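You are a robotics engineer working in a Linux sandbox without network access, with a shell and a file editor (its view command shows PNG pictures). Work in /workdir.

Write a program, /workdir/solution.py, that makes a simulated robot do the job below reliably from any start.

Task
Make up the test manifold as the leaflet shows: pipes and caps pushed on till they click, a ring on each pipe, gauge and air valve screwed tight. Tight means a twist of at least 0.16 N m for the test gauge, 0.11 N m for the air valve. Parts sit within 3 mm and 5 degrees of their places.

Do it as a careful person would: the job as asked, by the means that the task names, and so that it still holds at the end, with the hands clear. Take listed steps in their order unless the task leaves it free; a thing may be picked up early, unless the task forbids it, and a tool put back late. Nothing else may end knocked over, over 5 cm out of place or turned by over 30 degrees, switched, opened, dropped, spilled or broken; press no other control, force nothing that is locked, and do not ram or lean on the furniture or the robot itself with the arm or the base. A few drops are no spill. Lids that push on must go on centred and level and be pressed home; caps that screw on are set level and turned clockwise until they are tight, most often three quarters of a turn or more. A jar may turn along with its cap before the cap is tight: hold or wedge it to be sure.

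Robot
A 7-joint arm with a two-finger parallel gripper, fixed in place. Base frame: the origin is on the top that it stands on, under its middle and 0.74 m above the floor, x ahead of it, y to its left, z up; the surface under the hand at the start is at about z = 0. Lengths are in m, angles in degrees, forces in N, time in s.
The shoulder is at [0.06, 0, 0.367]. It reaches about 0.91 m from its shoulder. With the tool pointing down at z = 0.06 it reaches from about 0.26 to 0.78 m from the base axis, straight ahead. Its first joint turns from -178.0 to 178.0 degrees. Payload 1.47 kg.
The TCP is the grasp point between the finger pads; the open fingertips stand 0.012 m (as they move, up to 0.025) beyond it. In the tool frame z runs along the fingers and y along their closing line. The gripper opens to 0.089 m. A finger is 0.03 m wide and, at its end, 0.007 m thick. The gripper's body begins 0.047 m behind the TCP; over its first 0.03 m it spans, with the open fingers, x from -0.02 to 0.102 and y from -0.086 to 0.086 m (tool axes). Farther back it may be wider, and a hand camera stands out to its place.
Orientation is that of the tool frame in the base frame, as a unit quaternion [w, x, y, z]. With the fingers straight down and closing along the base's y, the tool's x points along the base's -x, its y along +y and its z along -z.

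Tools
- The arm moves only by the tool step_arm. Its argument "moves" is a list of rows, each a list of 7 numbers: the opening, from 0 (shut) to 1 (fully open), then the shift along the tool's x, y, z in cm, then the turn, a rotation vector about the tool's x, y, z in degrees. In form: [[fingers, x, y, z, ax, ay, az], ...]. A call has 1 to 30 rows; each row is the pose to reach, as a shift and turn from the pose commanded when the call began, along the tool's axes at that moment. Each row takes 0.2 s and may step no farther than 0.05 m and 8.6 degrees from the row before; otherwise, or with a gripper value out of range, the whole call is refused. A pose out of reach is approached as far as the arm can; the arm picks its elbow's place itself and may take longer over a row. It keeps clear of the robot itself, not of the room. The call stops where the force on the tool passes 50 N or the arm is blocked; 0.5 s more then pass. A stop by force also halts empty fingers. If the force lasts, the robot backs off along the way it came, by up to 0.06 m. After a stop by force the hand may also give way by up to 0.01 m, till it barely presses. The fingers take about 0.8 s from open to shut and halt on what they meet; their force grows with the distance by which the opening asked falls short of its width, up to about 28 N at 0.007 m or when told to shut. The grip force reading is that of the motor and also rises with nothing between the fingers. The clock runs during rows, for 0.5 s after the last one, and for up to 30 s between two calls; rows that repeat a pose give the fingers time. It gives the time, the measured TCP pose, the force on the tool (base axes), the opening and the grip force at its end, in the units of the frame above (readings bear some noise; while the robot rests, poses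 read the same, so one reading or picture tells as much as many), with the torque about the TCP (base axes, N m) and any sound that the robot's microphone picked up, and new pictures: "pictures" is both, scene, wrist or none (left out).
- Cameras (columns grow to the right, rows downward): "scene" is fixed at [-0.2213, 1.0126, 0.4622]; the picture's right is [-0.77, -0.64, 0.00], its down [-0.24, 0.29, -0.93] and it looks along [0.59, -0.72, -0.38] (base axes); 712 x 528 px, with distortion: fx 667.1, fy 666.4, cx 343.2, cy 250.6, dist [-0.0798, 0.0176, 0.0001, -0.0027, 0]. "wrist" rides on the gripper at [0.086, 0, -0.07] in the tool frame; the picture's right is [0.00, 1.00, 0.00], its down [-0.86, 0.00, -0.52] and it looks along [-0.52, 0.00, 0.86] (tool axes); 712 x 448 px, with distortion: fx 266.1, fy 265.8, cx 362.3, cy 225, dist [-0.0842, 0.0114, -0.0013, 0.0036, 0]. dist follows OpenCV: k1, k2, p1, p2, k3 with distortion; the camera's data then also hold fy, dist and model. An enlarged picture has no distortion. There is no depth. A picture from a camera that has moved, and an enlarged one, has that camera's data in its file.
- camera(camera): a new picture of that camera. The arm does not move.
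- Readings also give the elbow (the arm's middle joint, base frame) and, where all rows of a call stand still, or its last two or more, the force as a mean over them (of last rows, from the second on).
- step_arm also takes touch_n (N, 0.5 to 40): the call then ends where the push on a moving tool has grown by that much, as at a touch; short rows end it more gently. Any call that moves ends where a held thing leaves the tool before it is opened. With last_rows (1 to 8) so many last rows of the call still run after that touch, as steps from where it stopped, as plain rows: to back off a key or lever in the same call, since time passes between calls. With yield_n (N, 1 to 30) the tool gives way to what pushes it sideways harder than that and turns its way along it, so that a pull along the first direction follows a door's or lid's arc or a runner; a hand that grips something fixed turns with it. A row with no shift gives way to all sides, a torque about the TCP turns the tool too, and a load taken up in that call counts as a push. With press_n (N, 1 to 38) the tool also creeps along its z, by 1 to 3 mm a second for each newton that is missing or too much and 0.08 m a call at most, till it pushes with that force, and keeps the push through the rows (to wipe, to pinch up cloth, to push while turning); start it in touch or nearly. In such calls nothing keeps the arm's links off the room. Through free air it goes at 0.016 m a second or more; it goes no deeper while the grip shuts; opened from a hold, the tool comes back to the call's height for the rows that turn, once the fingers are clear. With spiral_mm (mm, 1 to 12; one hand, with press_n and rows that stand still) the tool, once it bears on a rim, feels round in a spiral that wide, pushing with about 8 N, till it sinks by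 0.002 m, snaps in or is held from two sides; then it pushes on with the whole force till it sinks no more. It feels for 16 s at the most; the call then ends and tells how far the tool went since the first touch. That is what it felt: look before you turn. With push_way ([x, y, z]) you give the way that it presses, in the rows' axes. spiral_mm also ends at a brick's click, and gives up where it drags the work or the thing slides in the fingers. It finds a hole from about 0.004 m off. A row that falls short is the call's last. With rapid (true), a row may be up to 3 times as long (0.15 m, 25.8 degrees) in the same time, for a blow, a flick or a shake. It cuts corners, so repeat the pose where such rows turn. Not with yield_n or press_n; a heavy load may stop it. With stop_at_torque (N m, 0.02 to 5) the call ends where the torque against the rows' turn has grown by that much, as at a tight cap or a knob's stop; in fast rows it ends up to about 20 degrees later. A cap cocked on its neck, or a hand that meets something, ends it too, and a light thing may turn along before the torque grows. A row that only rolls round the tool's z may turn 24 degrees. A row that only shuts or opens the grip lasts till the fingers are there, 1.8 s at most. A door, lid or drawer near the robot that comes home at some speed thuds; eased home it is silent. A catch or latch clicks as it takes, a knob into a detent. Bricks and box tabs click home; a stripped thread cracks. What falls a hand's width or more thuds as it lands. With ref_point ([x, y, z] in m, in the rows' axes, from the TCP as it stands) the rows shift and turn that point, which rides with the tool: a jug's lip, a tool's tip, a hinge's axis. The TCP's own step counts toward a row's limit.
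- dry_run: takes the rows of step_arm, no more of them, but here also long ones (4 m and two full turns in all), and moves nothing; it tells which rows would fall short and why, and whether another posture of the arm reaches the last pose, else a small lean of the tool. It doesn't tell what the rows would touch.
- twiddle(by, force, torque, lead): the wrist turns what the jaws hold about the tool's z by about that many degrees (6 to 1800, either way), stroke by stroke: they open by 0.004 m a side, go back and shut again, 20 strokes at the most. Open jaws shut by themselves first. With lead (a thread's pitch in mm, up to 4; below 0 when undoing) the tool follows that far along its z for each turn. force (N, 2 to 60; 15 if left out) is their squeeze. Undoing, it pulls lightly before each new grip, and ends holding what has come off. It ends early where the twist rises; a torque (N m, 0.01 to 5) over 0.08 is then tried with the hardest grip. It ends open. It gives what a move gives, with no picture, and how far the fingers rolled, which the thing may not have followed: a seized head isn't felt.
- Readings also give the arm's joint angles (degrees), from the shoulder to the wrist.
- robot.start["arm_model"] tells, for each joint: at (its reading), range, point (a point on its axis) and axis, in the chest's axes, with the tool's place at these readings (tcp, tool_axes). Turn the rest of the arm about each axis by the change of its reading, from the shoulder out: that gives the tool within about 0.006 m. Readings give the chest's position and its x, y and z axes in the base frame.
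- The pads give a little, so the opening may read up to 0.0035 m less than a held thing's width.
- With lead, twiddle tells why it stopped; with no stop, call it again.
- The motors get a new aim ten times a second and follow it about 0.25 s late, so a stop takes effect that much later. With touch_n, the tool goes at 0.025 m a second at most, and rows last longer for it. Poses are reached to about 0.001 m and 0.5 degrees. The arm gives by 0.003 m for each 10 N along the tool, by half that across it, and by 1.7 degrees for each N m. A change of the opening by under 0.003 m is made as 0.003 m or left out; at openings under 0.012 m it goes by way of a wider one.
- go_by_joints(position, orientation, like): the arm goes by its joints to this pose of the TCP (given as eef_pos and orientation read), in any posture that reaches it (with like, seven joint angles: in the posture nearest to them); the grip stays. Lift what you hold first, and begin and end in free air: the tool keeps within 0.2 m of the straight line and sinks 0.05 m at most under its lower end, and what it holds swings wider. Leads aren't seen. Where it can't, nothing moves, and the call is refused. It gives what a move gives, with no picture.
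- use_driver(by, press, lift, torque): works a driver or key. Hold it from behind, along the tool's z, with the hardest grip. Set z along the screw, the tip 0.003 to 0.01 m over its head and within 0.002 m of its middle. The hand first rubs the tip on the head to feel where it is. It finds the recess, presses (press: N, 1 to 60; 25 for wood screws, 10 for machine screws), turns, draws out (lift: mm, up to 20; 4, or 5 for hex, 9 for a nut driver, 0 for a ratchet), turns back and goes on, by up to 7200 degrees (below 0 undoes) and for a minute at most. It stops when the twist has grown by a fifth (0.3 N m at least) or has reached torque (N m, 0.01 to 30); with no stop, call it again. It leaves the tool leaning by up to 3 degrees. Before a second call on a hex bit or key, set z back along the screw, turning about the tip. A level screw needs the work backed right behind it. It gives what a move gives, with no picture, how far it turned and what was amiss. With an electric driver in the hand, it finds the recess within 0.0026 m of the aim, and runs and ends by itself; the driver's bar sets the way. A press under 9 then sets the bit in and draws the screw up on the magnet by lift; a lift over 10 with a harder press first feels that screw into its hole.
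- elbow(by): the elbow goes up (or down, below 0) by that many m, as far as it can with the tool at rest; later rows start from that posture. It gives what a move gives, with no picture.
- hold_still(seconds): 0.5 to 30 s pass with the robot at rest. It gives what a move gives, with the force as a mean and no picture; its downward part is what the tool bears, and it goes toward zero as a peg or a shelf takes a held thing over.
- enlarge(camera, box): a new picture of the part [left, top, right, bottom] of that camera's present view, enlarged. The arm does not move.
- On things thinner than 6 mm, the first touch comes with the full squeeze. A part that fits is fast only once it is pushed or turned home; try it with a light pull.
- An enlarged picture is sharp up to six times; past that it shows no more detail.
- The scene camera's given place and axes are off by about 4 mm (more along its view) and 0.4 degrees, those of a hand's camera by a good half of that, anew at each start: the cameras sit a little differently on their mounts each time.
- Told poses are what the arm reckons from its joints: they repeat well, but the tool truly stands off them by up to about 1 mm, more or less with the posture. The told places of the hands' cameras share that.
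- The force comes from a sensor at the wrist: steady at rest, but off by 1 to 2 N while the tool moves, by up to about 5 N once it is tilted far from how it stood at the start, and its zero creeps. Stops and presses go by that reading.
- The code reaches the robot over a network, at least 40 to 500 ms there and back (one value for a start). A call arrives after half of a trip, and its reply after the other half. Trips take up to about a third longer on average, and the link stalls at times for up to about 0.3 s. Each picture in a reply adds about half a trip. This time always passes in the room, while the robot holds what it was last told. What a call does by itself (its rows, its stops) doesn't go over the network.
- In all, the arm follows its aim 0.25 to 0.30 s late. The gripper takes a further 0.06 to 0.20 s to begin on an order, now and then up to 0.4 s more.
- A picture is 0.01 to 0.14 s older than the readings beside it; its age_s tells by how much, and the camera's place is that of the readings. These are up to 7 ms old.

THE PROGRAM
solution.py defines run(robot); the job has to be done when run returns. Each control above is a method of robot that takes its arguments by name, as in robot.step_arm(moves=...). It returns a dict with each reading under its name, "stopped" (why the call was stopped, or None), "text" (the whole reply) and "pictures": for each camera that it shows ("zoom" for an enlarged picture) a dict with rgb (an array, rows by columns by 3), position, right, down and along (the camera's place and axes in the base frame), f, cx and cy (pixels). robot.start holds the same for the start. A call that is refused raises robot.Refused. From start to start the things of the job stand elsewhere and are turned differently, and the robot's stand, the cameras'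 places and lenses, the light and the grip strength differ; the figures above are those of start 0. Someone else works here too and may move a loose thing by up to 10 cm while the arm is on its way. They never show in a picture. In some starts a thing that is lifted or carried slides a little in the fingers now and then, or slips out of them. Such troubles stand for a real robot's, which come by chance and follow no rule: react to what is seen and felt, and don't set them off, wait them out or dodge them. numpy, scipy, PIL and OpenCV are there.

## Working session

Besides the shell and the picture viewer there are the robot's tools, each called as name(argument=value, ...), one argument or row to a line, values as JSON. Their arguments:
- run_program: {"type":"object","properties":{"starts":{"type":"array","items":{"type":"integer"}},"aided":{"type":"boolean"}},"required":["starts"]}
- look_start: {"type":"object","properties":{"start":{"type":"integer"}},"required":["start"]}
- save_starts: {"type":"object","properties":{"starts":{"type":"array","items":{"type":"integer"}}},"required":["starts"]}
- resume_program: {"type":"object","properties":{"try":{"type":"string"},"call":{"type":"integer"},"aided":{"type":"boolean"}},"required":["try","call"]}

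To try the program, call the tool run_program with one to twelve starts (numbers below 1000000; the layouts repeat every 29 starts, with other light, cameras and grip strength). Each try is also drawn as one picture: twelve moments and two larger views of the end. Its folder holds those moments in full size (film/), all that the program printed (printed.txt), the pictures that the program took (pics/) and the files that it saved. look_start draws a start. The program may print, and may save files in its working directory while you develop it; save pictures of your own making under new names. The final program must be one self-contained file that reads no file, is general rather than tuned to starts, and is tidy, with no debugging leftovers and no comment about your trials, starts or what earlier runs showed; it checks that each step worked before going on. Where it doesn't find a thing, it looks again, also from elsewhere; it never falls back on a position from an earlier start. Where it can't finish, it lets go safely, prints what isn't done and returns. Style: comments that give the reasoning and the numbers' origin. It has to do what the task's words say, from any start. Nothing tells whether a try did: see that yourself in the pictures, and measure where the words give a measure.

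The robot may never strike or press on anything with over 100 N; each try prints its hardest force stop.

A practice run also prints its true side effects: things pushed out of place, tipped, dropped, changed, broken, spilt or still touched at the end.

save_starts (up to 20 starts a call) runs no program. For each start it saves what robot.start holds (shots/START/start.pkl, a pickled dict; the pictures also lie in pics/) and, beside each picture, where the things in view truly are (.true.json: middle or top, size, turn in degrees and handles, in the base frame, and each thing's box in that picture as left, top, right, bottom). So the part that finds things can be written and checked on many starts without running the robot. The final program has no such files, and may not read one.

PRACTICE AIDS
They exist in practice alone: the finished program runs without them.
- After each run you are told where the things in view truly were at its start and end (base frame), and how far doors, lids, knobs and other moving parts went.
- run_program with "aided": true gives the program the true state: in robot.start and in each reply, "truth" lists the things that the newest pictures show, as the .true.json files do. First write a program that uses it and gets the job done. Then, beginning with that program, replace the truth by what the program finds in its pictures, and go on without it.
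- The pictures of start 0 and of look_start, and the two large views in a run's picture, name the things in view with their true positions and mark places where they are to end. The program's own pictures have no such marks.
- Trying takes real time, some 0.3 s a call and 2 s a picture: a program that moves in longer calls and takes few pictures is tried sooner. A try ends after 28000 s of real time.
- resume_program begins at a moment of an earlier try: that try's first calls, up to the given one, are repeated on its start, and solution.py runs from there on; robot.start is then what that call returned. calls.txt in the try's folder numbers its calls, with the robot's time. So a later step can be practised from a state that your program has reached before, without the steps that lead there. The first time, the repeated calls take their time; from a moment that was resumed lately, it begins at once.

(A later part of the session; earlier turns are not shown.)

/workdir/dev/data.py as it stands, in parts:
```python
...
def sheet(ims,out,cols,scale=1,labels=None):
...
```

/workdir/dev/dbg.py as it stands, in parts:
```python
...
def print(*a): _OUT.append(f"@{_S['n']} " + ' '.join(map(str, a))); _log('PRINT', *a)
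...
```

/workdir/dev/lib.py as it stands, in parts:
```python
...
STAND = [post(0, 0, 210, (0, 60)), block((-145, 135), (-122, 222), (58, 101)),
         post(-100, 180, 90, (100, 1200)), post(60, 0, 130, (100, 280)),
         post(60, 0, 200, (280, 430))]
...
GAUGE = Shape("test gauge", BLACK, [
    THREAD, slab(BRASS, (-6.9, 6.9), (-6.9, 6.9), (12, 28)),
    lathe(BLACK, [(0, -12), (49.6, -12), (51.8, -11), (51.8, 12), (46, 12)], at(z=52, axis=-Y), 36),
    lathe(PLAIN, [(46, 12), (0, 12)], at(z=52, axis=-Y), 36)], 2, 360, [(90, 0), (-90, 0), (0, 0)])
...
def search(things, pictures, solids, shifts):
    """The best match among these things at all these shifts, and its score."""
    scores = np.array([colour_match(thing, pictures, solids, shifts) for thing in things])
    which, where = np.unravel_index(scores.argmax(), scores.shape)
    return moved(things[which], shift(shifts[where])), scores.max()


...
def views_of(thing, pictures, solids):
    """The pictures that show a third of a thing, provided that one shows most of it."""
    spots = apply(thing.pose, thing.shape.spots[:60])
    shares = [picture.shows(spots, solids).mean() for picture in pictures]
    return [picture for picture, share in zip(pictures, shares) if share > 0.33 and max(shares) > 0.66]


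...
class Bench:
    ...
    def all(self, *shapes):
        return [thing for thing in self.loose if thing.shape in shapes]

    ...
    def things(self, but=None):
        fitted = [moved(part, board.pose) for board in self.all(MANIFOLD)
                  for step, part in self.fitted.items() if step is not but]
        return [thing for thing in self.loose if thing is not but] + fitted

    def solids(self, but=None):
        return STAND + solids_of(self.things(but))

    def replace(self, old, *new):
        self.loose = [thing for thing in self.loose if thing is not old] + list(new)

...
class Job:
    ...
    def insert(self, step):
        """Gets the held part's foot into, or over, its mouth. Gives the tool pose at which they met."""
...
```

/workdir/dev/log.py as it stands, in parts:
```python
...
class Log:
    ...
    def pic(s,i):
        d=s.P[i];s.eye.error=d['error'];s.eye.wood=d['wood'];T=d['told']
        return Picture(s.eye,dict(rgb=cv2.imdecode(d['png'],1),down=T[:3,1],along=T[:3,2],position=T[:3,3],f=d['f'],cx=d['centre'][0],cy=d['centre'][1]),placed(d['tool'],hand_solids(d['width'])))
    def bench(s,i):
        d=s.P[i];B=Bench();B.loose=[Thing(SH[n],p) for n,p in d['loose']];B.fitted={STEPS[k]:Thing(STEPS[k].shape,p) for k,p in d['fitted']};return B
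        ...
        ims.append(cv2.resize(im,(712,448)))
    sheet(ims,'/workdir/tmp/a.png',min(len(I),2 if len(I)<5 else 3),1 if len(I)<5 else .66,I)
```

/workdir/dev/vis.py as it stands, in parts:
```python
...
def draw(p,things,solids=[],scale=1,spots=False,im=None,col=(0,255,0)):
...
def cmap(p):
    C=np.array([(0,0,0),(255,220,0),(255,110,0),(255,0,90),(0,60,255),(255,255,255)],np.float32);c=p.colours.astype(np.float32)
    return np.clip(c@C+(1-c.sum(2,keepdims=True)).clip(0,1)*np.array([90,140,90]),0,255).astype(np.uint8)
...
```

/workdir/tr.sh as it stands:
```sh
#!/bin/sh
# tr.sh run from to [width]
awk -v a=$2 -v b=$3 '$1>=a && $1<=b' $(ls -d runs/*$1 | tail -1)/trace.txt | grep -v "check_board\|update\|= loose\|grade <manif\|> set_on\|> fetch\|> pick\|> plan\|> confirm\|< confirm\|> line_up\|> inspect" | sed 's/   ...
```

```bash
cd /workdir; ./tr.sh 016_start1 36 84 190; echo; ./tr.sh 016_start9 168 189 190
```

```text
36 . J[-54 27 -1 88 9 85 21] [ 381.2 -397.5 268.3] F [ 0.3 -0.6 -0.5] Tz 0.02 w 88.9 
37 . 2r [ 1. -0. 0.] [ 381.1 -397.5 268.3] F [ 0.2 -0.5 -0.5] Tz 0.01 w 88.9 
38 . pic 10 [192, 0, 534, 215]
38 > calibrate list
38 < explore None
38 > complete [test gauge (-65, 40)]
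38 > look [ 339. -454. 12.] 0.080 0.250 20
39 . J[-57 32 -2 96 1 65 -1] [ 343.5 -460.8 187.4] F [ 0. -0.3 -0.2] Tz 0.0 w 88.9 
40 . 2r [ 1. -0. 0.] [ 343.4 -460.6 187.4] F [ 0.2 -0.4 -0.5] Tz 0.01 w 88.9 
41 . pic 11 [224, 35, 498, 208]
41 < plan ((0.423 P[ 340.4 -467.2 24.3]z[-0. -0. -1.]x-81 G52 [ 0. 0. 1000.]) (0.229 P[ 563.5 -129. 24.3]z[ 0. -0. -1.]x-0 G52 [ 0. 0. 1000.]))
42 . 2r [ 0.72 -0. 0. ] [ 343.4 -460.7 187.4] F [ 0.2 -0.5 -0.5] Tz 0.01 w 64.0 
43 . J[-58 35 -2 110 2 35 21] [ 340.6 -466.8 93.6] F [-0.4 -0.1 -0.2] Tz 0.02 w 64.0 
44 . 2r [0.72 0. 0. ] [ 340.8 -467. 94. ] F [-0.1 0. -0.3] Tz 0.01 w 64.0 
45 . pic 12 [265, 164, 457, 285]
45 grade <test gauge [ 332.5 -415.8 12. ] tilt90.0 yaw8.5> 0.50
46 . 2r [ 0.72 -0. 0.42] [ 339.8 -467.7 94.3] F [ 0. -0.1 0.2] Tz 0.01 w 64.0 
47 . 5r [ 0.72 7. -0. ] {'touch_n': 5} [ 339.8 -467.6 24. ] F [-0.1 0. -0.1] Tz 0.02 w 64.0 
48 . 2r [ 0. 0. -0.] [ 339.8 -467.6 24.2] F [-0.2 -0.1 0. ] Tz 0.03 w 52.2 
49 . 7r [ 0. -7. -0.] [ 339.8 -467.2 93.9] F [-0.4 -0.1 -1.1] Tz 0.01 w 52.2 
49 > put_down test gauge (0.229 P[ 563.5 -129. 24.3]z[ 0. -0. -1.]x-0 G52 [ 0. 0. 1000.])
50 . J[-56 28 -3 110 2 42 21] [ 339.4 -466.9 153. ] F [-0.5 -0.3 -1.1] Tz 0.01 w 52.2 
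51 . J[-14 23 0 117 0 40 -14] [ 563.4 -128. 154.8] F [ 0. -0.5 -0.6] Tz 0.01 w 51.4 
52 . J[-14 31 0 117 0 32 -14] [ 564. -128.7 94.1] F [-0.3 -0.2 -1.3] Tz 0.01 w 51.4 
53 . 2r [0. 0. 0.] [ 563.6 -128.6 94. ] F [-0.3 -0.1 -1.2] Tz 0.01 w 51.4 
54 . 4r [ 0. 5.5 -0. ] {'touch_n': 5} [ 563.4 -128.9 39.4] F [-0.4 -0.1 -1.1] Tz 0.01 w 51.4 
55 . 12r [ 0. 1.7 -0. ] {'touch_n': 4} [ 563.4 -129. 24.6] F [-0.1 0.1 -0.4] Tz 0.0 w 51.4 STOP  11: touch 
56 . 2r [ 0.72 -0. -0. ] [ 563.4 -129. 24.6] F [-0.2 0.1 -0.5] Tz 0.0 w 63.7 
57 . 7r [ 0.72 -7. -0. ] [ 563.7 -128.9 94.4] F [-0.4 0.1 -0.5] Tz 0.0 w 63.7 
57 > look [ 550.4 -129. 12. ] 0.080 0.250 20
58 . J[-14 27 0 103 0 62 0] [ 557.7 -130.2 188.2] F [-0.1 -0.2 -0.5] Tz 0.0 w 63.7 
59 . 2r [ 0.72 -0. 0. ] [ 557.7 -130.1 187.6] F [ 0. -0.3 -0.3] Tz -0.01 w 63.7 
60 . pic 13 [230, 39, 494, 205]
60 < plan ((1.843 P[ 570. -127.6 28.5]z[-0.7 -0.07 -0.71]x6 G52 [ 0. 0. 1000.]) None)
61 . 2r [ 0.72 -0. -0. ] [ 557.7 -130.1 187.7] F [-0. -0.2 -0.3] Tz 0.0 w 63.7 
62 . J[ -8 72 -1 44 -10 108 -14] [ 570.2 -127.2 98.6] F [ 0.7 -0.3 0. ] Tz -0.01 w 63.7 
63 . 2r [ 0.72 -0.01 -0. ] [ 570.1 -127.2 98.7] F [ 0.8 -0.3 0. ] Tz 0.0 w 63.7 
64 . pic 14 [232, 74, 486, 234]
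64 grade <test gauge [ 513.4 -131.5 12. ] tilt90.0 yaw93.6> 0.49
65 . 2r [ 0.72 -0.04 1.33] [ 570.1 -127.5 98.7] F [ 1. -0.3 0.1] Tz 0.0 w 63.7 
66 . 5r [0.72 4.95 0. ] {'touch_n': 5} [ 569.8 -127.6 28.3] F [ 0.8 -0.1 -0.2] Tz 0.02 w 63.7 
67 . 2r [0. 0. 0.] [ 569.9 -127.7 28.6] F [ 1.1 -0.4 0.1] Tz 0.0 w 52.2 
68 . 7r [ 0. -4.95 0. ] [ 570.4 -127.4 98.7] F [ 0.4 -0.1 -0.9] Tz 0.01 w 52.2 
68 < fetch None
68 > insert [test gauge (-65, 40)]
69 . J[ -8 68 -2 42 -8 114 -14] [ 569.8 -127.4 158.2] F [ 0.6 -0.2 -1.3] Tz 0.0 w 52.2 
70 . J[ -62 60 6 60 21 97 -145] [ 433.3 -405.4 151.6] F [ 0.6 0. -1.7] Tz 0.06 w 52.2 
71 . 2r [ 0. -0. 0.] [ 433.2 -405.5 151.5] F [ 0.7 -0.1 -1.7] Tz 0.06 w 52.2 
71 > sight_in [test gauge (-65, 40)] P[-28.3 0.5 51.7]z[ 0.71 -0.01 -0.71]x-90
72 . pic 15 [302, 242, 421, 317]
72 < sight_in (P[ 435.7 -388.9 94.9]z[-0. 0. 1.]x173 [ 435.4 -389. 70. ])
72 INHAND test gauge true-prior [-6.4 1.1 23.2] true-fit [-6.7 0.7 23.2] tilt 148 fit 0 pic 15
73 . 2r [ 0. -0.03 -0.11] [ 433.3 -405.5 151.5] F [ 0.7 -0.1 -1.7] Tz 0.07 w 52.2 
73 < line_up P[ 432.9 -405.9 126.6]z[ 0.08 0.7 -0.71]x83
74 . 2r [0. 1.41 0. ] {'touch_n': 4} [ 432.6 -405.8 131.3] F [ 0.7 0. -1.8] Tz 0.09 w 52.2 
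75 . 8r [0. 0.71 0. ] {'touch_n': 4} [ 432.7 -405.9 121.8] F [ 0.4 -0.3 -1.5] Tz 0.06 w 52.2 
75 < insert P[ 432.9 -405.9 126.6]z[ 0.08 0.7 -0.71]x83
76 . 6r [0. 0.49 0. ] {'touch_n': 4} [ 433.2 -405.8 114.5] F [ 0.4 0.1 -1.7] Tz 0.05 w 52.2 
77 . 2r [ 0. 0.01 -0.07] [ 433.2 -405.8 114.5] F [ 0.3 0.1 -1.6] Tz 0.04 w 52.2 
78 . 2r [0.72 0. 0. ] [ 433.3 -405.8 114.6] F [ 0.5 0. -1. ] Tz 0.04 w 64.0 
79 . 6r [ 0.72 -3.41 0. ] [ 432.8 -405.6 162.8] F [ 0.4 -0.1 -1.2] Tz 0.04 w 64.0 
79 > secure [test gauge (-65, 40)]
79 > look [ 435.4 -389. 103. ] 0.070 0.220 45
80 . J[-45 42 -1 68 1 92 0] [ 450.5 -403.3 249.7] F [ 0.2 -0.1 -0.3] Tz 0.01 w 64.0 
81 . 2r [ 0.72 -0.01 0. ] [ 450.5 -403.3 249.9] F [ 0.2 -0.1 -0.2] Tz 0.02 w 64.0 
82 . pic 16 [241, 45, 484, 198]
83 . pic 17 [175, 0, 542, 231]
83 grade <test gauge [ 435.5 -389.5 56.8] tilt0.0 yaw-66.7> 0.07
83 < secure False
83 PRINT test gauge: the test gauge does not sit right
83 > recover test gauge
84 . 2r [ 0.72 -0.93 0. ] [ 450.4 -404. 259.9] F [ 0.1 -0.5 -0.4] Tz 0.01 w 64.0 
84 > survey 0
84 > look [ 700.6 -189.6 0. ] 0.240 0.480 5 163.517

168 . 2r [ 0.37 0.01 -0.05] [ 131.2 -455.7 100.8] F [-0.4 -0.6 0.3] Tz -0.03 w 32.3 
169 . 5r [0.37 4.95 0. ] {'touch_n': 5} [ 131.3 -455.8 31. ] F [-0.3 -0.5 0.2] Tz -0.03 w 32.3 
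170 . 2r [0. 0. 0.] [ 131.3 -455.7 31. ] F [-0.2 -0.5 0.3] Tz -0.02 w 20.8 
171 . 7r [ 0. -4.95 0. ] [ 131.5 -455.5 101. ] F [-0.4 -0.4 -0.3] Tz -0.05 w 20.8 
171 < fetch None
171 > insert [air valve (-110, -40)]
172 . J[ 65 15 -65 141 -20 66 146] [ 333.2 -107.4 185.5] F [-0.2 -0.3 0.2] Tz -0.01 w 20.8 
173 . J[ 57 27 -55 143 -11 55 143] [ 325.8 -104.8 125.1] F [-0.4 0. 0.2] Tz 0.02 w 20.8 
174 . 2r [ 0. -0. 0.] [ 326. -104.9 125.1] F [-0.1 -0. 0.2] Tz 0.0 w 20.8 
174 > sight_in [air valve (-110, -40)] P[-5.9 0.1 37. ]z[ 0.71 0. -0.71]x-90
175 . pic 25 [296, 223, 429, 306]
175 < sight_in (P[ 311. -121. 89.7]z[-0. -0. 1.]x-45 [ 307.8 -121. 70.1])
175 INHAND air valve true-prior [0.6 0.4 0.7] true-fit [0. 1. 5.8] tilt 0 fit 0 pic 25
176 . 2r [ 0. -0.19 -0.06] [ 323.1 -104.8 130. ] F [ 0.3 -0.1 0. ] Tz -0.03 w 20.8 
176 > sight_in [air valve (-110, -40)] P[-9.5 -0.8 40.6]z[ 0.71 0. -0.71]x-90
177 . pic 26 [297, 225, 424, 305]
177 < sight_in (P[ 308.3 -120.3 94.6]z[-0. -0. 1.]x-45 [ 306.7 -119.3 70. ])
177 INHAND air valve true-prior [-0.1 0.9 5.9] true-fit [-0.3 0.3 5.9] tilt 0 fit 0 pic 26
178 . 2r [0. 0.01 0.03] [ 321.1 -104.1 129.8] F [0.1 0.1 0.1] Tz 0.0 w 20.8 
178 < line_up P[ 321.5 -103.7 105.4]z[-0.5 -0.5 -0.71]x-135
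179 . 3r [ 0. 1.41 -0. ] {'touch_n': 4} [ 321.2 -103.6 109.5] F [-0.1 -0.2 0.3] Tz -0.01 w 20.8 
180 . 8r [ 0. 0.71 -0. ] {'touch_n': 4} [ 321.2 -103.8 100.2] F [-0.1 0. 0.1] Tz 0.0 w 20.8 
180 < insert P[ 321.5 -103.7 105.4]z[-0.5 -0.5 -0.71]x-135
181 . 6r [ 0. 0.49 -0. ] {'touch_n': 4} [ 321.5 -103.7 100. ] F [ 0.2 -0.1 1.1] Tz -0.02 w 20.8 STOP  3: touch 
182 . 2r [0. 0. 0.] [ 321.4 -103.7 100. ] F [ 0.2 -0. 1. ] Tz 0.0 w 20.8 
183 . 2r [0.37 0. 0. ] [ 321.3 -103.7 99.9] F [ 0.1 -0.2 0.8] Tz -0.01 w 32.8 
184 . 6r [ 0.37 -3.39 0. ] [ 321.4 -104. 147.4] F [-0.1 0. 0.6] Tz -0.01 w 32.8 
184 > secure [air valve (-110, -40)]
184 > look [ 310.2 -120. 88.5] 0.070 0.220 45
185 . J[ 70 8 -70 141 -25 72 149] [ 329.9 -107. 207.2] F [-0.1 0.2 0.4] Tz 0.01 w 32.8 
186 . J[-20 6 -5 126 0 80 0] [ 352.2 -139.7 229.5] F [-0.3 -0.3 0.7] Tz -0.03 w 32.8 
187 . 2r [ 0.37 -0. 0. ] [ 352.2 -139.7 229.5] F [-0.3 -0.4 0.6] Tz -0.04 w 32.8 
188 . pic 27 [252, 50, 473, 189]
189 . pic 28 [226, 0, 712, 306]
189 grade <air valve [ 310.7 -119.5 58.7] tilt0.0 yaw-50.7> 0.02
189 < secure False
189 PRINT air valve: the air valve does not sit right
189 > recover air valve
```

```bash
cd /workdir && export OMP_NUM_THREADS=1 OPENBLAS_NUM_THREADS=1; cat > dev/pv.py <<'E'
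"""pv.py run:i,i run:i ... [-d] [-h] -> tmp/a.png"""
from log import *
ims=[];lab=[]
for a in sys.argv[1:]:
    if a[0]=='-': continue
    r,I=a.split(':');L=Log(r.replace('s','_start') if 'start' not in r else r)
    for i in map(int,I.split(',')):
        p=L.pic(i);B=L.bench(i);im=p.rgb.copy()
        if '-d' in sys.argv:
            for t in B.things(): draw(p,[t],STAND,im=im)
        ims.append(cv2.resize(im,(712,448)));lab.append(f'{r}:{i}')
n=len(ims);sheet(ims,'/workdir/tmp/a.png',min(n,2 if n<5 else 3 if n<10 else 4),1 if n<3 else .75 if n<5 else .6 if n<10 else .45,lab)
E
python dev/pv.py 016s1:14,15,16 016s9:25,26,27; ./tr.sh 016_start5 60 97 170
```

```text
60 . J[ 28 17 0 118 0 57 0] [459.7 216.1 187.9] F [0.2 0.3 0.1] Tz 0.0 w 63.7 
61 . 2r [ 0.72 -0.01 0. ] [459.7 215.9 187.5] F [0. 0.2 0.2] Tz 0.0 w 63.7 
62 . pic 13 [227, 36, 501, 208]
62 < plan ((1.931 P[453.8 194.2 28.5]z[ 0.02 0.71 -0.71]x88 G52 [ 0. 0. 1000.]) None)
63 . 2r [0.72 0. 0. ] [459.7 215.9 187.5] F [0.1 0.2 0.1] Tz 0.0 w 63.7 
64 . J[ -46 41 57 140 48 16 -132] [453.2 194.3 98.7] F [0.9 1.2 0.5] Tz 0.09 w 63.7 
65 . 2r [0.72 0. 0. ] [453.3 194.2 98.6] F [1. 1.2 0.4] Tz 0.09 w 63.7 
66 . pic 14 [255, 215, 470, 350]
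66 grade <test gauge [456.2 251.1 12. ] tilt90.0 yaw-2.5> 0.64
67 . 2r [ 0.72 -0.01 0.56] [453.2 194.3 98.6] F [1. 1.2 0.5] Tz 0.09 w 63.7 
68 . 5r [0.72 4.95 0. ] {'touch_n': 5} [453.5 193.9 27.9] F [0.8 1.3 0.5] Tz 0.07 w 63.7 
69 . 2r [0. 0. 0.] [453.4 193.9 28. ] F [0.8 1.1 0.8] Tz 0.07 w 51.5 
70 . 7r [ 0. -4.95 0. ] [453.4 193.6 98.4] F [ 1. 1.1 -0.5] Tz 0.09 w 51.5 
70 < fetch None
70 > insert [test gauge (-65, 40)]
71 . J[ -54 28 66 142 50 24 -126] [453.1 192.9 159. ] F [ 0.7 1.1 -0.5] Tz 0.06 w 51.5 
72 . J[-20 43 2 90 22 88 25] [523.2 -51.3 151.7] F [ 0.5 1.9 -0.2] Tz 0.16 w 51.5 
73 . 2r [ 0. -0.02 -0.01] [523.2 -51.1 152.5] F [0.6 1.9 0.1] Tz 0.17 w 51.5 
73 > sight_in [test gauge (-65, 40)] P[29.4 0.5 51.7]z[-0.71 -0. -0.7 ]x90
74 . pic 15 [240, 95, 486, 250]
74 < sight_in (P[511.8 -41. 94.8]z[-0. 0. 1.]x-142 [513.7 -39.4 69.7])
74 INHAND test gauge true-prior [-1.2 -1.3 -0.1] true-fit [0.3 0.9 0.3] tilt 8 fit 0 pic 15
75 . 2r [ 0. 0.01 -0.01] [525.2 -49.8 152.2] F [0.7 1.8 0.3] Tz 0.17 w 51.5 
75 > sight_in [test gauge (-65, 40)] P[30.3 3. 51.4]z[-0.71 -0. -0.7 ]x90
76 . pic 16 [247, 95, 490, 249]
76 < sight_in (P[512.7 -39.9 94.7]z[-0. 0. 1.]x-142 [513.8 -39. 69.8])
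76 INHAND test gauge true-prior [0.3 0.6 0.6] true-fit [1.3 0.8 0.3] tilt 8 fit 0 pic 16
77 . 2r [ 0. -0.01 -0.03] [526.2 -48.8 151.6] F [0.5 1.7 0.1] Tz 0.15 w 51.5 
77 < line_up P[526.3 -49.1 127.3]z[-0.43 0.56 -0.7 ]x-52
78 . 2r [ 0. 1.41 -0. ] {'touch_n': 4} [526.2 -48.5 132.4] F [0.6 1.8 0.1] Tz 0.17 w 51.5 
79 . 8r [ 0. 0.7 -0. ] {'touch_n': 4} [526.7 -48. 123.5] F [ 1.3 2.4 -0.3] Tz 0.14 w 51.5 STOP  8: touch 
80 . 2r [0. 0. 0.] {'press_n': 8, 'spiral_mm': 4} [534. -46.7 117.8] F [1. 2. 7.9] Tz 0.19 w 50.4 TEXT : 25.5|joint angles: [-18.7, 49.3, 1.8, 84.2, 22.2, 87.4, 26.8]|elb
81 . 4r [ 0. -2.39 -0. ] [531.9 -45.9 148.9] F [0.7 2.1 0.1] Tz 0.19 w 50.4 
81 > sight_in [test gauge (-65, 40)] P[29.8 3.9 51.6]z[-0.71 -0. -0.7 ]x90
82 . pic 17 [252, 99, 490, 249]
82 < sight_in (P[514.4 -34.7 93.4]z[0.04 0.01 1. ]x-142 [513.4 -39.5 69.7])
82 INHAND test gauge true-prior [0.3 0.9 2.2] true-fit [ 3. -0.7 0.7] tilt 15 fit 2 pic 17
83 . 2r [ 0. -0.28 -1.55] [529.1 -51.2 150.7] F [0.5 2. 0.1] Tz 0.16 w 50.4 
83 > sight_in [test gauge (-65, 40)] P[26.7 5.1 52.7]z[-0.71 -0. -0.7 ]x90
84 . pic 18 [253, 102, 492, 253]
84 < sight_in (P[512.1 -39.9 95. ]z[ 0. -0. 1.]x-142 [513.4 -39.6 69.7])
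84 INHAND test gauge true-prior [ 2.2 -0.6 0.4] true-fit [ 3.8 -0.1 0.1] tilt 13 fit 0 pic 18
85 . 2r [ 0. -0.02 -0.08] [531.2 -51.3 150.4] F [0.6 1.7 0. ] Tz 0.16 w 50.4 
85 < line_up P[530.3 -50.8 125.5]z[-0.43 0.56 -0.7 ]x-52
86 . 2r [0. 1.41 0. ] {'touch_n': 4} [530.9 -50.7 130.1] F [0.7 2. 0.2] Tz 0.19 w 50.4 
87 . 8r [0. 0.7 0. ] {'touch_n': 4} [530.9 -50.8 124.1] F [0.3 1.9 1.5] Tz 0.16 w 50.4 STOP  7: touch 
88 . 2r [ 0. 0. -0.] {'press_n': 8, 'spiral_mm': 4} [531.2 -50.4 115.5] F [-0.1 2.4 7.1] Tz 0.17 w 50.4 STOP  2: it sank and bears again, or is held from two sides TEXT l
88 < insert P[531.2 -50.4 125.5]z[-0.43 0.6 -0.67]x-51
89 . 3r [0. 0.14 0. ] {'touch_n': 4} [531.3 -50.5 115.5] F [0.6 2.3 1.7] Tz 0.17 w 50.4 STOP  3: touch 
90 . 2r [ 0. -0. 0.] [531.3 -50.5 115.5] F [0.6 2.3 1.5] Tz 0.21 w 50.4 
91 . 2r [ 0.72 -0. 0. ] [531.3 -50.5 115.5] F [0.6 2.1 1. ] Tz 0.19 w 63.7 
92 . 6r [ 0.72 -3.24 0. ] [531.7 -50.3 163.7] F [0.5 2.1 0.7] Tz 0.18 w 63.7 
92 > secure [test gauge (-65, 40)]
92 > look [513.2 -39. 102.9] 0.070 0.220 45
93 . J[-5 38 0 76 0 98 0] [558.5 -43.4 244.1] F [0.1 1.4 0.5] Tz 0.11 w 63.7 
94 . 2r [ 0.72 -0. 0. ] [558.7 -42.9 244.3] F [0.2 1.3 0.4] Tz 0.1 w 63.7 
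95 . pic 19 [252, 49, 473, 189]
96 . pic 20 [198, 0, 530, 209]
96 grade <test gauge [513. -39.2 57.6] tilt0.0 yaw-56.6> 0.08
96 < secure False
96 PRINT test gauge: the test gauge does not sit right
96 > recover test gauge
97 . 2r [ 0.72 -0.85 0. ] [559. -42.9 253.9] F [0.2 1.2 0.4] Tz 0.09 w 63.7 
97 > survey 0
97 > look [559.6 289.5 -0. ] 0.240 0.480 5 -149.902
```

View /workdir/tmp/a.png

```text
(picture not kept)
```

```bash
cd /workdir && export OMP_NUM_THREADS=1 OPENBLAS_NUM_THREADS=1; ./tr.sh 016_start16 394 403 150; ./tr.sh 016_start3 148 160 170; python dev/pv.py 016s1:11,13 016s5:15,19 016s16:62,63 -d
```

```text
394 . pic 60 [253, 51, 473, 189]
395 . pic 61 [215, 0, 541, 206]
395 grade <ring [307.6 188.9 81.9] tilt0.0 yaw-91.1> 0.78
395 < inspect <ring [-20.2 -40.1 81.9] tilt0.0 yaw-1.5>
395 < secure True
395 < complete None
395 > complete [ring (70, -40)]
395 > look [222.7 370.8 4.2] 0.080 0.250 20
396 . J[ 64 11 2 128 -1 53 0] [225.1 376. 180. ] F [-0.5 -0.1 -0.4] Tz 0.01 w 32.6 
397 . 2r [ 0.36 -0. 0. ] [225.3 377. 180.1] F [-0.6 -0. -0.4] Tz 0.02 w 32.6 
398 . pic 62 [226, 36, 498, 207]
398 < plan ((1.637 P[222.7 370.6 27.2]z[-0. -0. -1.]x-83 G20 [ 0. 0. 1000.]) None)
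399 . 2r [ 0.36 0. -0. ] [225.3 377. 180.1] F [-0.6 -0. -0.4] Tz 0.03 w 32.6 
400 . J[ 69 16 -3 143 2 22 148] [223. 370.3 97.4] F [-0.3 -0.1 -0.3] Tz 0.01 w 32.6 
401 . 2r [ 0.36 0. -0. ] [222.9 370.5 97.6] F [-0.3 0. -0.3] Tz 0.01 w 32.6 
402 . pic 63 [304, 171, 422, 246]
402 grade <ring [222.3 371. 0. ] tilt0.0 yaw-39.0> 0.31
402 ! confirm the ring is not where it was
402 ! pick the ring is not where it was
402 ! fetch the ring is not where it was
402 PRINT ring: the ring is not where it was
402 > recover ring
403 . 10r [ 0.36 -10. -0. ] [222.3 370.1 197.2] F [-0.4 0.1 -0.3] Tz 0.01 w 32.6 
403 > look [222.7 370.6 4.2] 0.080 0.250 20
148 . 2r [ 0.69 -0. 0.53] [ 407.8 -172.9 95.8] F [-0.5 -0.3 -0.3] Tz 0.01 w 61.1 
149 . 5r [ 0.69 7. -0. ] {'touch_n': 5} [ 407.7 -172.2 25.4] F [-0.2 -0.2 -0.1] Tz 0.02 w 61.1 
150 . 2r [ 0. 0. -0.] [ 407.7 -172.2 25.7] F [-0.3 -0.4 0. ] Tz 0.01 w 48.7 
151 . 7r [ 0. -7. -0.] [ 408.3 -172.4 96.2] F [-0.2 -0.3 -0.6] Tz 0.01 w 48.7 
151 > put_down air valve (0.213 P[365.9 255.3 25.7]z[ 0. -0. -1.]x0 G49 [ 0. 0. 1000.])
152 . J[-24 -6 -2 143 0 42 13] [ 407.8 -173.3 216.9] F [ 0.1 -0.4 -0.7] Tz 0.02 w 48.7 
153 . J[ 35 5 5 144 -1 31 41] [365.6 255.6 155.5] F [ 0. -0.3 -0.8] Tz 0.02 w 48.7 
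154 . J[ 40 16 0 144 0 21 40] [365.7 255.3 95.7] F [-0.3 -0.6 -0.8] Tz 0.02 w 48.7 
155 . 2r [ 0. -0. 0.] [365.6 255.3 95.7] F [-0.3 -0.3 -0.7] Tz 0.02 w 48.7 
156 . 4r [ 0. 5.5 -0. ] {'touch_n': 5} [365.8 255.1 40.8] F [-0.4 -0.5 -0.2] Tz 0.02 w 34.0 STOP  4: the held thing left the tool 
156 ! put_down the part slipped out of the fingers
156 ! fetch the part slipped out of the fingers
156 PRINT air valve: the part slipped out of the fingers
156 > recover air valve
157 . 10r [ 0. -10. 0.] [365.8 254.8 140.7] F [-0.2 -0.4 -0.6] Tz 0.02 w 14.1 
157 > look_round [365.8 255.1 40.8]
157 > look [365.8 255.1 0. ] 0.150 0.320
158 . J[ 40 -14 0 148 0 43 0] [345.1 237.5 241.3] F [-0.1 -0.2 -0.7] Tz 0.01 w 14.1 
159 . 2r [0. 0. 0.] [345.4 237.6 241. ] F [-0.3 -0.2 -0.7] Tz 0.01 w 14.1 
160 . pic 24 [167, 0, 559, 246]
160 > survey 0
160 > look [556.3 362.3 -0. ] 0.240 0.480 5 -143.844
```

View /workdir/tmp/a.png

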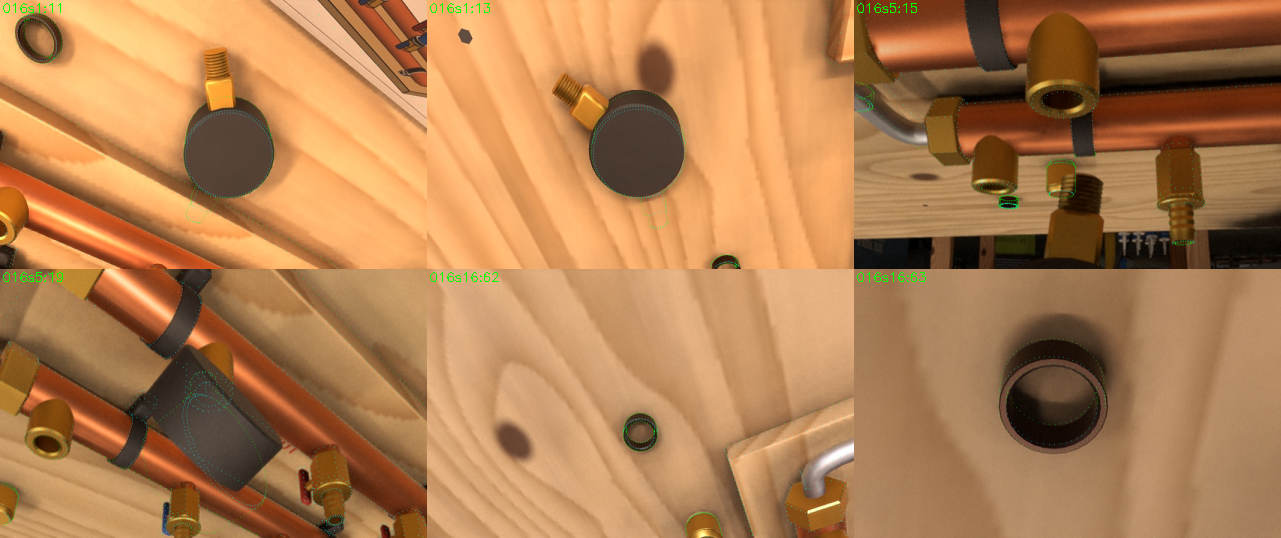

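```bash
cd /workdir && export OMP_NUM_THREADS=1 OPENBLAS_NUM_THREADS=1
cat > tmp/g1.py <<'E'
import sys; sys.path.insert(0,'dev')
from log import *
import re,collections
R=collections.defaultdict(list)
for d in sorted(glob.glob('runs/016_*')):
    L=Log(d[5:]);ctx=None
    for l in open(d+'/trace.txt'):
        m=re.search(r'> (confirm|inspect|check_board)',l)
        if m and m[1]!='check_board': ctx=m[1]
        m=re.search(r'grade <([a-z ]+) \[.*> ([\d.]+)',l)
        if m: R[(ctx if m[1]!='manifold' else '',m[1])].append(float(m[2]))
for k,v in sorted(R.items()): v=sorted(v);print(k,len(v),v[:6],'med',np.median(v))
E
python tmp/g1.py; python - <<'E'
import sys; sys.path.insert(0,'dev')
from log import *
L=Log('016_start1');B=L.bench(11);g,=B.all(GAUGE);ims=[]
pics=[L.pic(i) for i in range(1,7)];p11=L.pic(11)
print(np.exp(L.eye.wood)-10)
v=views_of(g,pics,B.solids(g));print([pics.index(p) for p in v])
for p in v[:2]+[p11]: ims+=[draw(p,[g],B.solids(g)),cmap(p)]
L=Log('016_start16');p=L.pic(63);ims+=[p.rgb,cmap(p)]
sheet(ims,'tmp/a.png',4,.5)
E
```

```text
('', 'manifold') 135 [0.46, 0.48, 0.48, 0.49, 0.49, 0.49] med 0.61
('confirm', 'air valve') 22 [0.44, 0.53, 0.54, 0.55, 0.56, 0.59] med 0.66
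('confirm', 'blue pipe') 17 [0.59, 0.62, 0.63, 0.66, 0.68, 0.7] med 0.73
('confirm', 'cap') 30 [0.0, 0.57, 0.78, 0.85, 0.87, 0.89] med 0.93
('confirm', 'red pipe') 16 [0.48, 0.61, 0.69, 0.71, 0.75, 0.77] med 0.795
('confirm', 'ring') 39 [0.3, 0.3, 0.31, 0.32, 0.34, 0.34] med 0.56
('confirm', 'test gauge') 26 [0.49, 0.5, 0.61, 0.64, 0.69, 0.72] med 0.8200000000000001
('inspect', 'air valve') 17 [0.02, 0.6, 0.64, 0.66, 0.66, 0.69] med 0.74
('inspect', 'blue pipe') 16 [0.82, 0.85, 0.86, 0.86, 0.87, 0.87] med 0.89
('inspect', 'cap') 33 [0.76, 0.78, 0.78, 0.82, 0.83, 0.84] med 0.9
('inspect', 'red pipe') 16 [0.8, 0.81, 0.83, 0.83, 0.84, 0.84] med 0.85
('inspect', 'ring') 31 [0.57, 0.61, 0.61, 0.62, 0.63, 0.63] med 0.72
('inspect', 'test gauge') 22 [0.07, 0.08, 0.42, 0.67, 0.67, 0.68] med 0.755
[253.68008 179.73645 110.70508]
[1, 3, 4]
```

View /workdir/tmp/a.png

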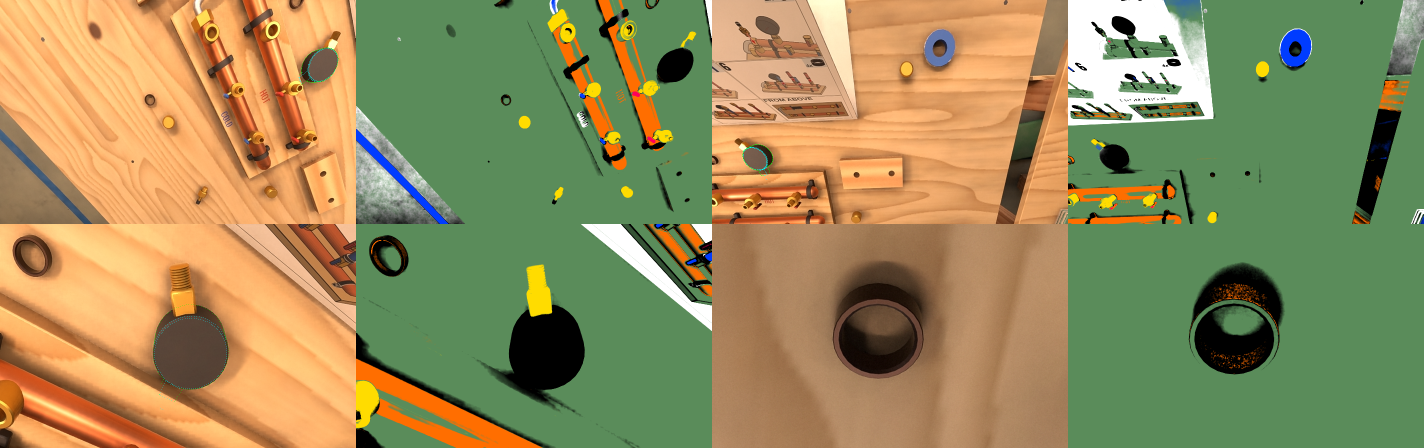

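```bash
cd /workdir && export OMP_NUM_THREADS=1 OPENBLAS_NUM_THREADS=1; cat > dev/ins.py <<'E'
"""ins.py runprefix: per insertion: depths and events"""
import sys,re,glob,collections,numpy as np
R=collections.defaultdict(list)
for d in sorted(glob.glob(f'/workdir/runs/{sys.argv[1]}*')):
    cur=None
    for l in open(d+'/trace.txt'):
        m=re.search(r'> insert \[([a-z ]+) \(',l)
        if m: name=m[1].split()[-1];cur=[];z0=None;ih=''
        if cur is None: continue
        m=re.search(r'INHAND.*true-fit (\[.*\]) tilt (\d+) fit (\d+)',l)
        if m: ih=re.sub(r' +',' ',m[1])+f't{m[2]}/{m[3]}'
        m=re.search(r'< line_up P\[(.*?)\]z\[(.*?)\]',l)
        if m: P0=np.array(m[1].split(),float);z0=P0[2];cur.append('|'+ih)
        m=re.search(r'\. \d+r \[.*?\] (\{.*\})? ?\[(.*?)\] F \[(.*?)\]',l)
        if m and z0:
            P=np.array(m[2].split(),float);F=np.array(m[3].split(),float)
            if 'spiral' in l: cur.append(f"S{z0-P[2]:.0f}r{np.hypot(*(P-P0)[:2]):.1f}"+('' if 'sank and' in l else '?'))
            elif 'STOP' in l: cur.append(f"t{z0-P[2]:.1f}")
            if 'HEARD' in l: cur.append(f"H{z0-P[2]:.0f}/{F[2]:.0f}N")
        if '> secure' in l or '! set_on' in l: R[name].append(d.split('start')[1]+':'+' '.join(cur));cur=None
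for k,v in R.items():
    if len(sys.argv)<3 or k in sys.argv[2:]: print(k,'  '.join(v))
E
python dev/ins.py 016 gauge valve; python dev/ins.py 016 pipe ring cap | sed 's/\[[^]]*\]t[0-9]*\/[0-9]*//g'; grep -h "< plan" runs/016_start3/trace.txt | cut -c1-190;  ./tr.sh 016_start7 307 310 150; ./tr.sh 016_start7 355 359 150;  ./tr.sh 016_start7 368 372 150
```

```text
gauge 0:|[-1.6 -0.4 0. ]t0/0 t7.5  1:|[-6.7 0.7 23.2]t148/0  16:|[1.1 0.4 0.5]t1/0 t2.3 S8r1.0 t7.8  18:|[ 0.4 -0.1 -0.2]t0/0 t7.6  2:|[-1.4 0.2 -0.3]t0/0 t6.8  3:|[0.9 1.9 0.4]t4/0 t5.7  4:|[-0.5 -1.2 0.5]t1/0 t7.9  5:|[1.3 0.8 0.3]t8/0 t3.8 S10r8.1? |[ 3.8 -0.1 0.1]t13/0 t1.4 S10r1.0 t10.0  6:|[-0.1 -0.4 0.2]t0/0 t2.7 S8r1.0 t8.3  7:|[ 0.3 -0.6 0.2]t0/0 t7.8  8:|[-0.6 -1.6 0.5]t0/0 t7.6  9:|[-0.6 0.1 0.2]t0/0 t7.4
valve 0:|[-0.6 -0.2 0.1]t0/0 t7.2  16:|[-0.2 1.4 0. ]t0/0 t7.1  18:|[-1.1 0.3 -0.3]t0/0 t7.8  2:|[ 0.6 -0.3 -0.5]t1/0 t7.1  4:|[-0.9 -0.2 0.1]t0/0 t6.8  6:|[-1.2 -1.1 -0.2]t1/0 t6.7  7:|[ 0.3 -1.1 -0.5]t0/0 t7.5  8:|[ 0. -0.1 10.7]t0/0  9:|[-0.3 0.3 5.9]t0/0 t5.4
pipe 0:| t16.2 H21/24N  0:| t16.2 H18/18N  0:| t16.6 H18/18N  0:| t16.3 H18/28N  16:| t16.2 H21/24N  16:| H18/16N  16:| t16.4 H18/27N  16:| t16.5 H18/19N  18:| t16.3 H18/21N  18:| t16.5 H18/14N  18:| t16.7 H18/18N  18:| t16.2 H18/24N  2:| t16.5 H18/20N  2:| t16.2 H19/23N  2:| H20/17N  2:| t16.1 H17/26N  4:| t16.1 H18/20N  4:| t16.4 H18/16N  4:| H18/21N  4:| t16.4 H18/13N  6:| t16.4 H18/20N  6:| t16.3 H18/23N  6:| H18/15N  6:| t16.4 H18/16N  7:| t16.5 H18/17N  7:| t16.6 H18/17N  7:| t16.5 H19/20N  7:  7:| H21/23N  8:| t16.3 H18/12N  8:| t16.3 H20/23N  8:| t16.6 H18/22N  8:| t16.2 H18/19N
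ring 0:|  0:|  0:| t0.5 S6r0.1 t6.6  0:| t0.3 S74r1.7  16:| t32.6  16:|  16:| t1.1 S74r0.5  18:|  18:|  18:|  18:|  2:|  2:| t1.6 S74r7.5? | t1.0 S74r3.9  2:| t1.2 S74r0.5  2:|  4:|  4:|  4:| t1.2 S75r0.4  4:|  6:| t55.5  6:|  6:|  6:| t1.3 S73r0.6  7:|  7:| t1.2 S74r5.2? | t1.6 S74r0.6  7:| t1.3 S75r0.8  7:|  8:|  8:| t0.9 S68r1.8 t67.8  8:| t0.7 S74r1.3  8:|
cap 0:| t20.6 H22/24N  0:| t20.7 H24/18N  0:| t20.5 H22/20N  0:| t20.7  18:| t1.6 S21r1.3 H22/16N  18:| t1.8 S20r0.7 t20.5  18:| t1.5 S21r0.2 H22/16N  18:| t20.2  2:| t20.8 H22/26N  2:| t20.6 H22/27N  2:| t1.7 S20r0.5 t20.4  2:| t20.6 H22/27N  4:| t1.9 S21r1.2  4:| t2.1 S21r3.7 H24/19N  4:| t20.0 H21/20N  4:| t20.0 H22/18N  6:| t20.1 H22/24N  6:| t20.5 H22/14N  6:| H23/26N  6:| t20.5 H23/18N  7:| t20.6 H22/28N  7:| t1.6 S21r0.9 t20.9 H22/18N  7:| t1.7 S20r1.3 H24/18N  7:| t20.4 H22/18N  8:| t20.5 H22/22N  8:| t1.7 S21r0.4 H22/23N  8:| t0.7 S20r0.8 t20.1 H22/27N  8:| t20.5 H22/22N
  43  108.4   < plan ((1.394 P[ 262.8 -166.9   27.6]z[-0.26  0.01 -0.97]x-1 G52 [   0.    0. 1000.]) (0.235 P[369.  243.7  27.6]z[ 0.18  0.18 -0.97]x-135 G52 [   0.    0. 1000.])) cpu8
  62  155.1   < plan ((2.494 P[366.9 238.7  28.5]z[ 0.01  0.71 -0.71]x89 G52 [   0.    0. 1000.]) None) cpu4
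 143  344.1   < plan ((2.236 P[ 408.4 -171.8   25.7]z[-0. -0. -1.]x-39 G49 [   0.    0. 1000.]) (0.213 P[365.9 255.3  25.7]z[ 0. -0. -1.]x0 G49 [   0.    0. 1000.])) cpu5
307 . 2r [0. 0. 0.] [283.4 538. 92.9] F [-0. -0.2 0. ] Tz 0.0 w 15.5 
308 . 11r [ 0. -11. 0.] [282.8 538.2 203.3] F [-0.1 -0.4 -0.5] Tz 0.0 w 15.5 
308 > insert [blue pipe (70, -40)]
309 . J[ 59 -7 -2 135 -1 52 -65] OTHERPOSTURE [287.6 345. 267.9] F [0.6 0.3 0.2] Tz 0.0 w 0.0 STOP the held thing left the tool HEARD thud 
309 ! insert the part slipped out of the fingers
309 ! set_on the part slipped out of the fingers
309 PRINT blue pipe: the part slipped out of the fingers
309 > recover blue pipe
310 . 2r [ 0. -1. 0.] [287.5 346.3 277.8] F [ 0.3 -0.3 -0.3] Tz -0.01 w 0.0 
310 > look_round [287.6 345. 267.9]
310 > look [287.6 345. 0. ] 0.150 0.320
355 . 4r [ 0.36 -0.01 13.34] [372.1 695.4 99.6] F [ 0.2 0.2 -0.5] Tz 0.0 w 32.9 
356 . 5r [0.36 6.76 0. ] {'touch_n': 5} [372.3 694.3 65.3] F [ 0. 0.3 -0.2] Tz 0.0 w 32.9 
357 . 2r [0. 0. 0.] [372.3 694.5 65.5] F [ 0. 0.2 -0.2] Tz 0.0 w 0.0 
358 . 2r [0.36 0. 0. ] [372.2 694.5 65.4] F [ 0. 0.2 -0.3] Tz 0.0 w 31.8 
359 . 7r [ 0.36 -6.76 0. ] [372.7 694.2 134.8] F [-0.1 0.3 -0.1] Tz -0.01 w 31.8 
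359 ! pick the fingers did not close on the ring
359 ! fetch the fingers did not close on the ring
359 PRINT ring: the fingers did not close on the ring
359 > recover ring
368 . 2r [ 0.36 -0. -2.92] [420.4 443.9 97.6] F [0.3 0. 0.1] Tz -0.01 w 31.8 
369 . 5r [0.36 7. 0. ] {'touch_n': 5} [420.8 443.8 26.7] F [0.1 0.4 0.2] Tz -0.01 w 31.8 
370 . 2r [0. 0. 0.] [420.8 443.8 26.8] F [0.2 0.3 0.1] Tz 0.0 w 0.0 
371 . 2r [0.36 0. 0. ] [420.8 443.8 26.8] F [0.1 0.4 0.1] Tz 0.0 w 31.8 
372 . 7r [ 0.36 -7. 0. ] [420.5 444. 97. ] F [0.2 0.2 0.2] Tz 0.0 w 31.8 
372 ! pick the fingers did not close on the ring
372 ! fetch the fingers did not close on the ring
372 PRINT ring: the fingers did not close on the ring
372 > recover ring
```

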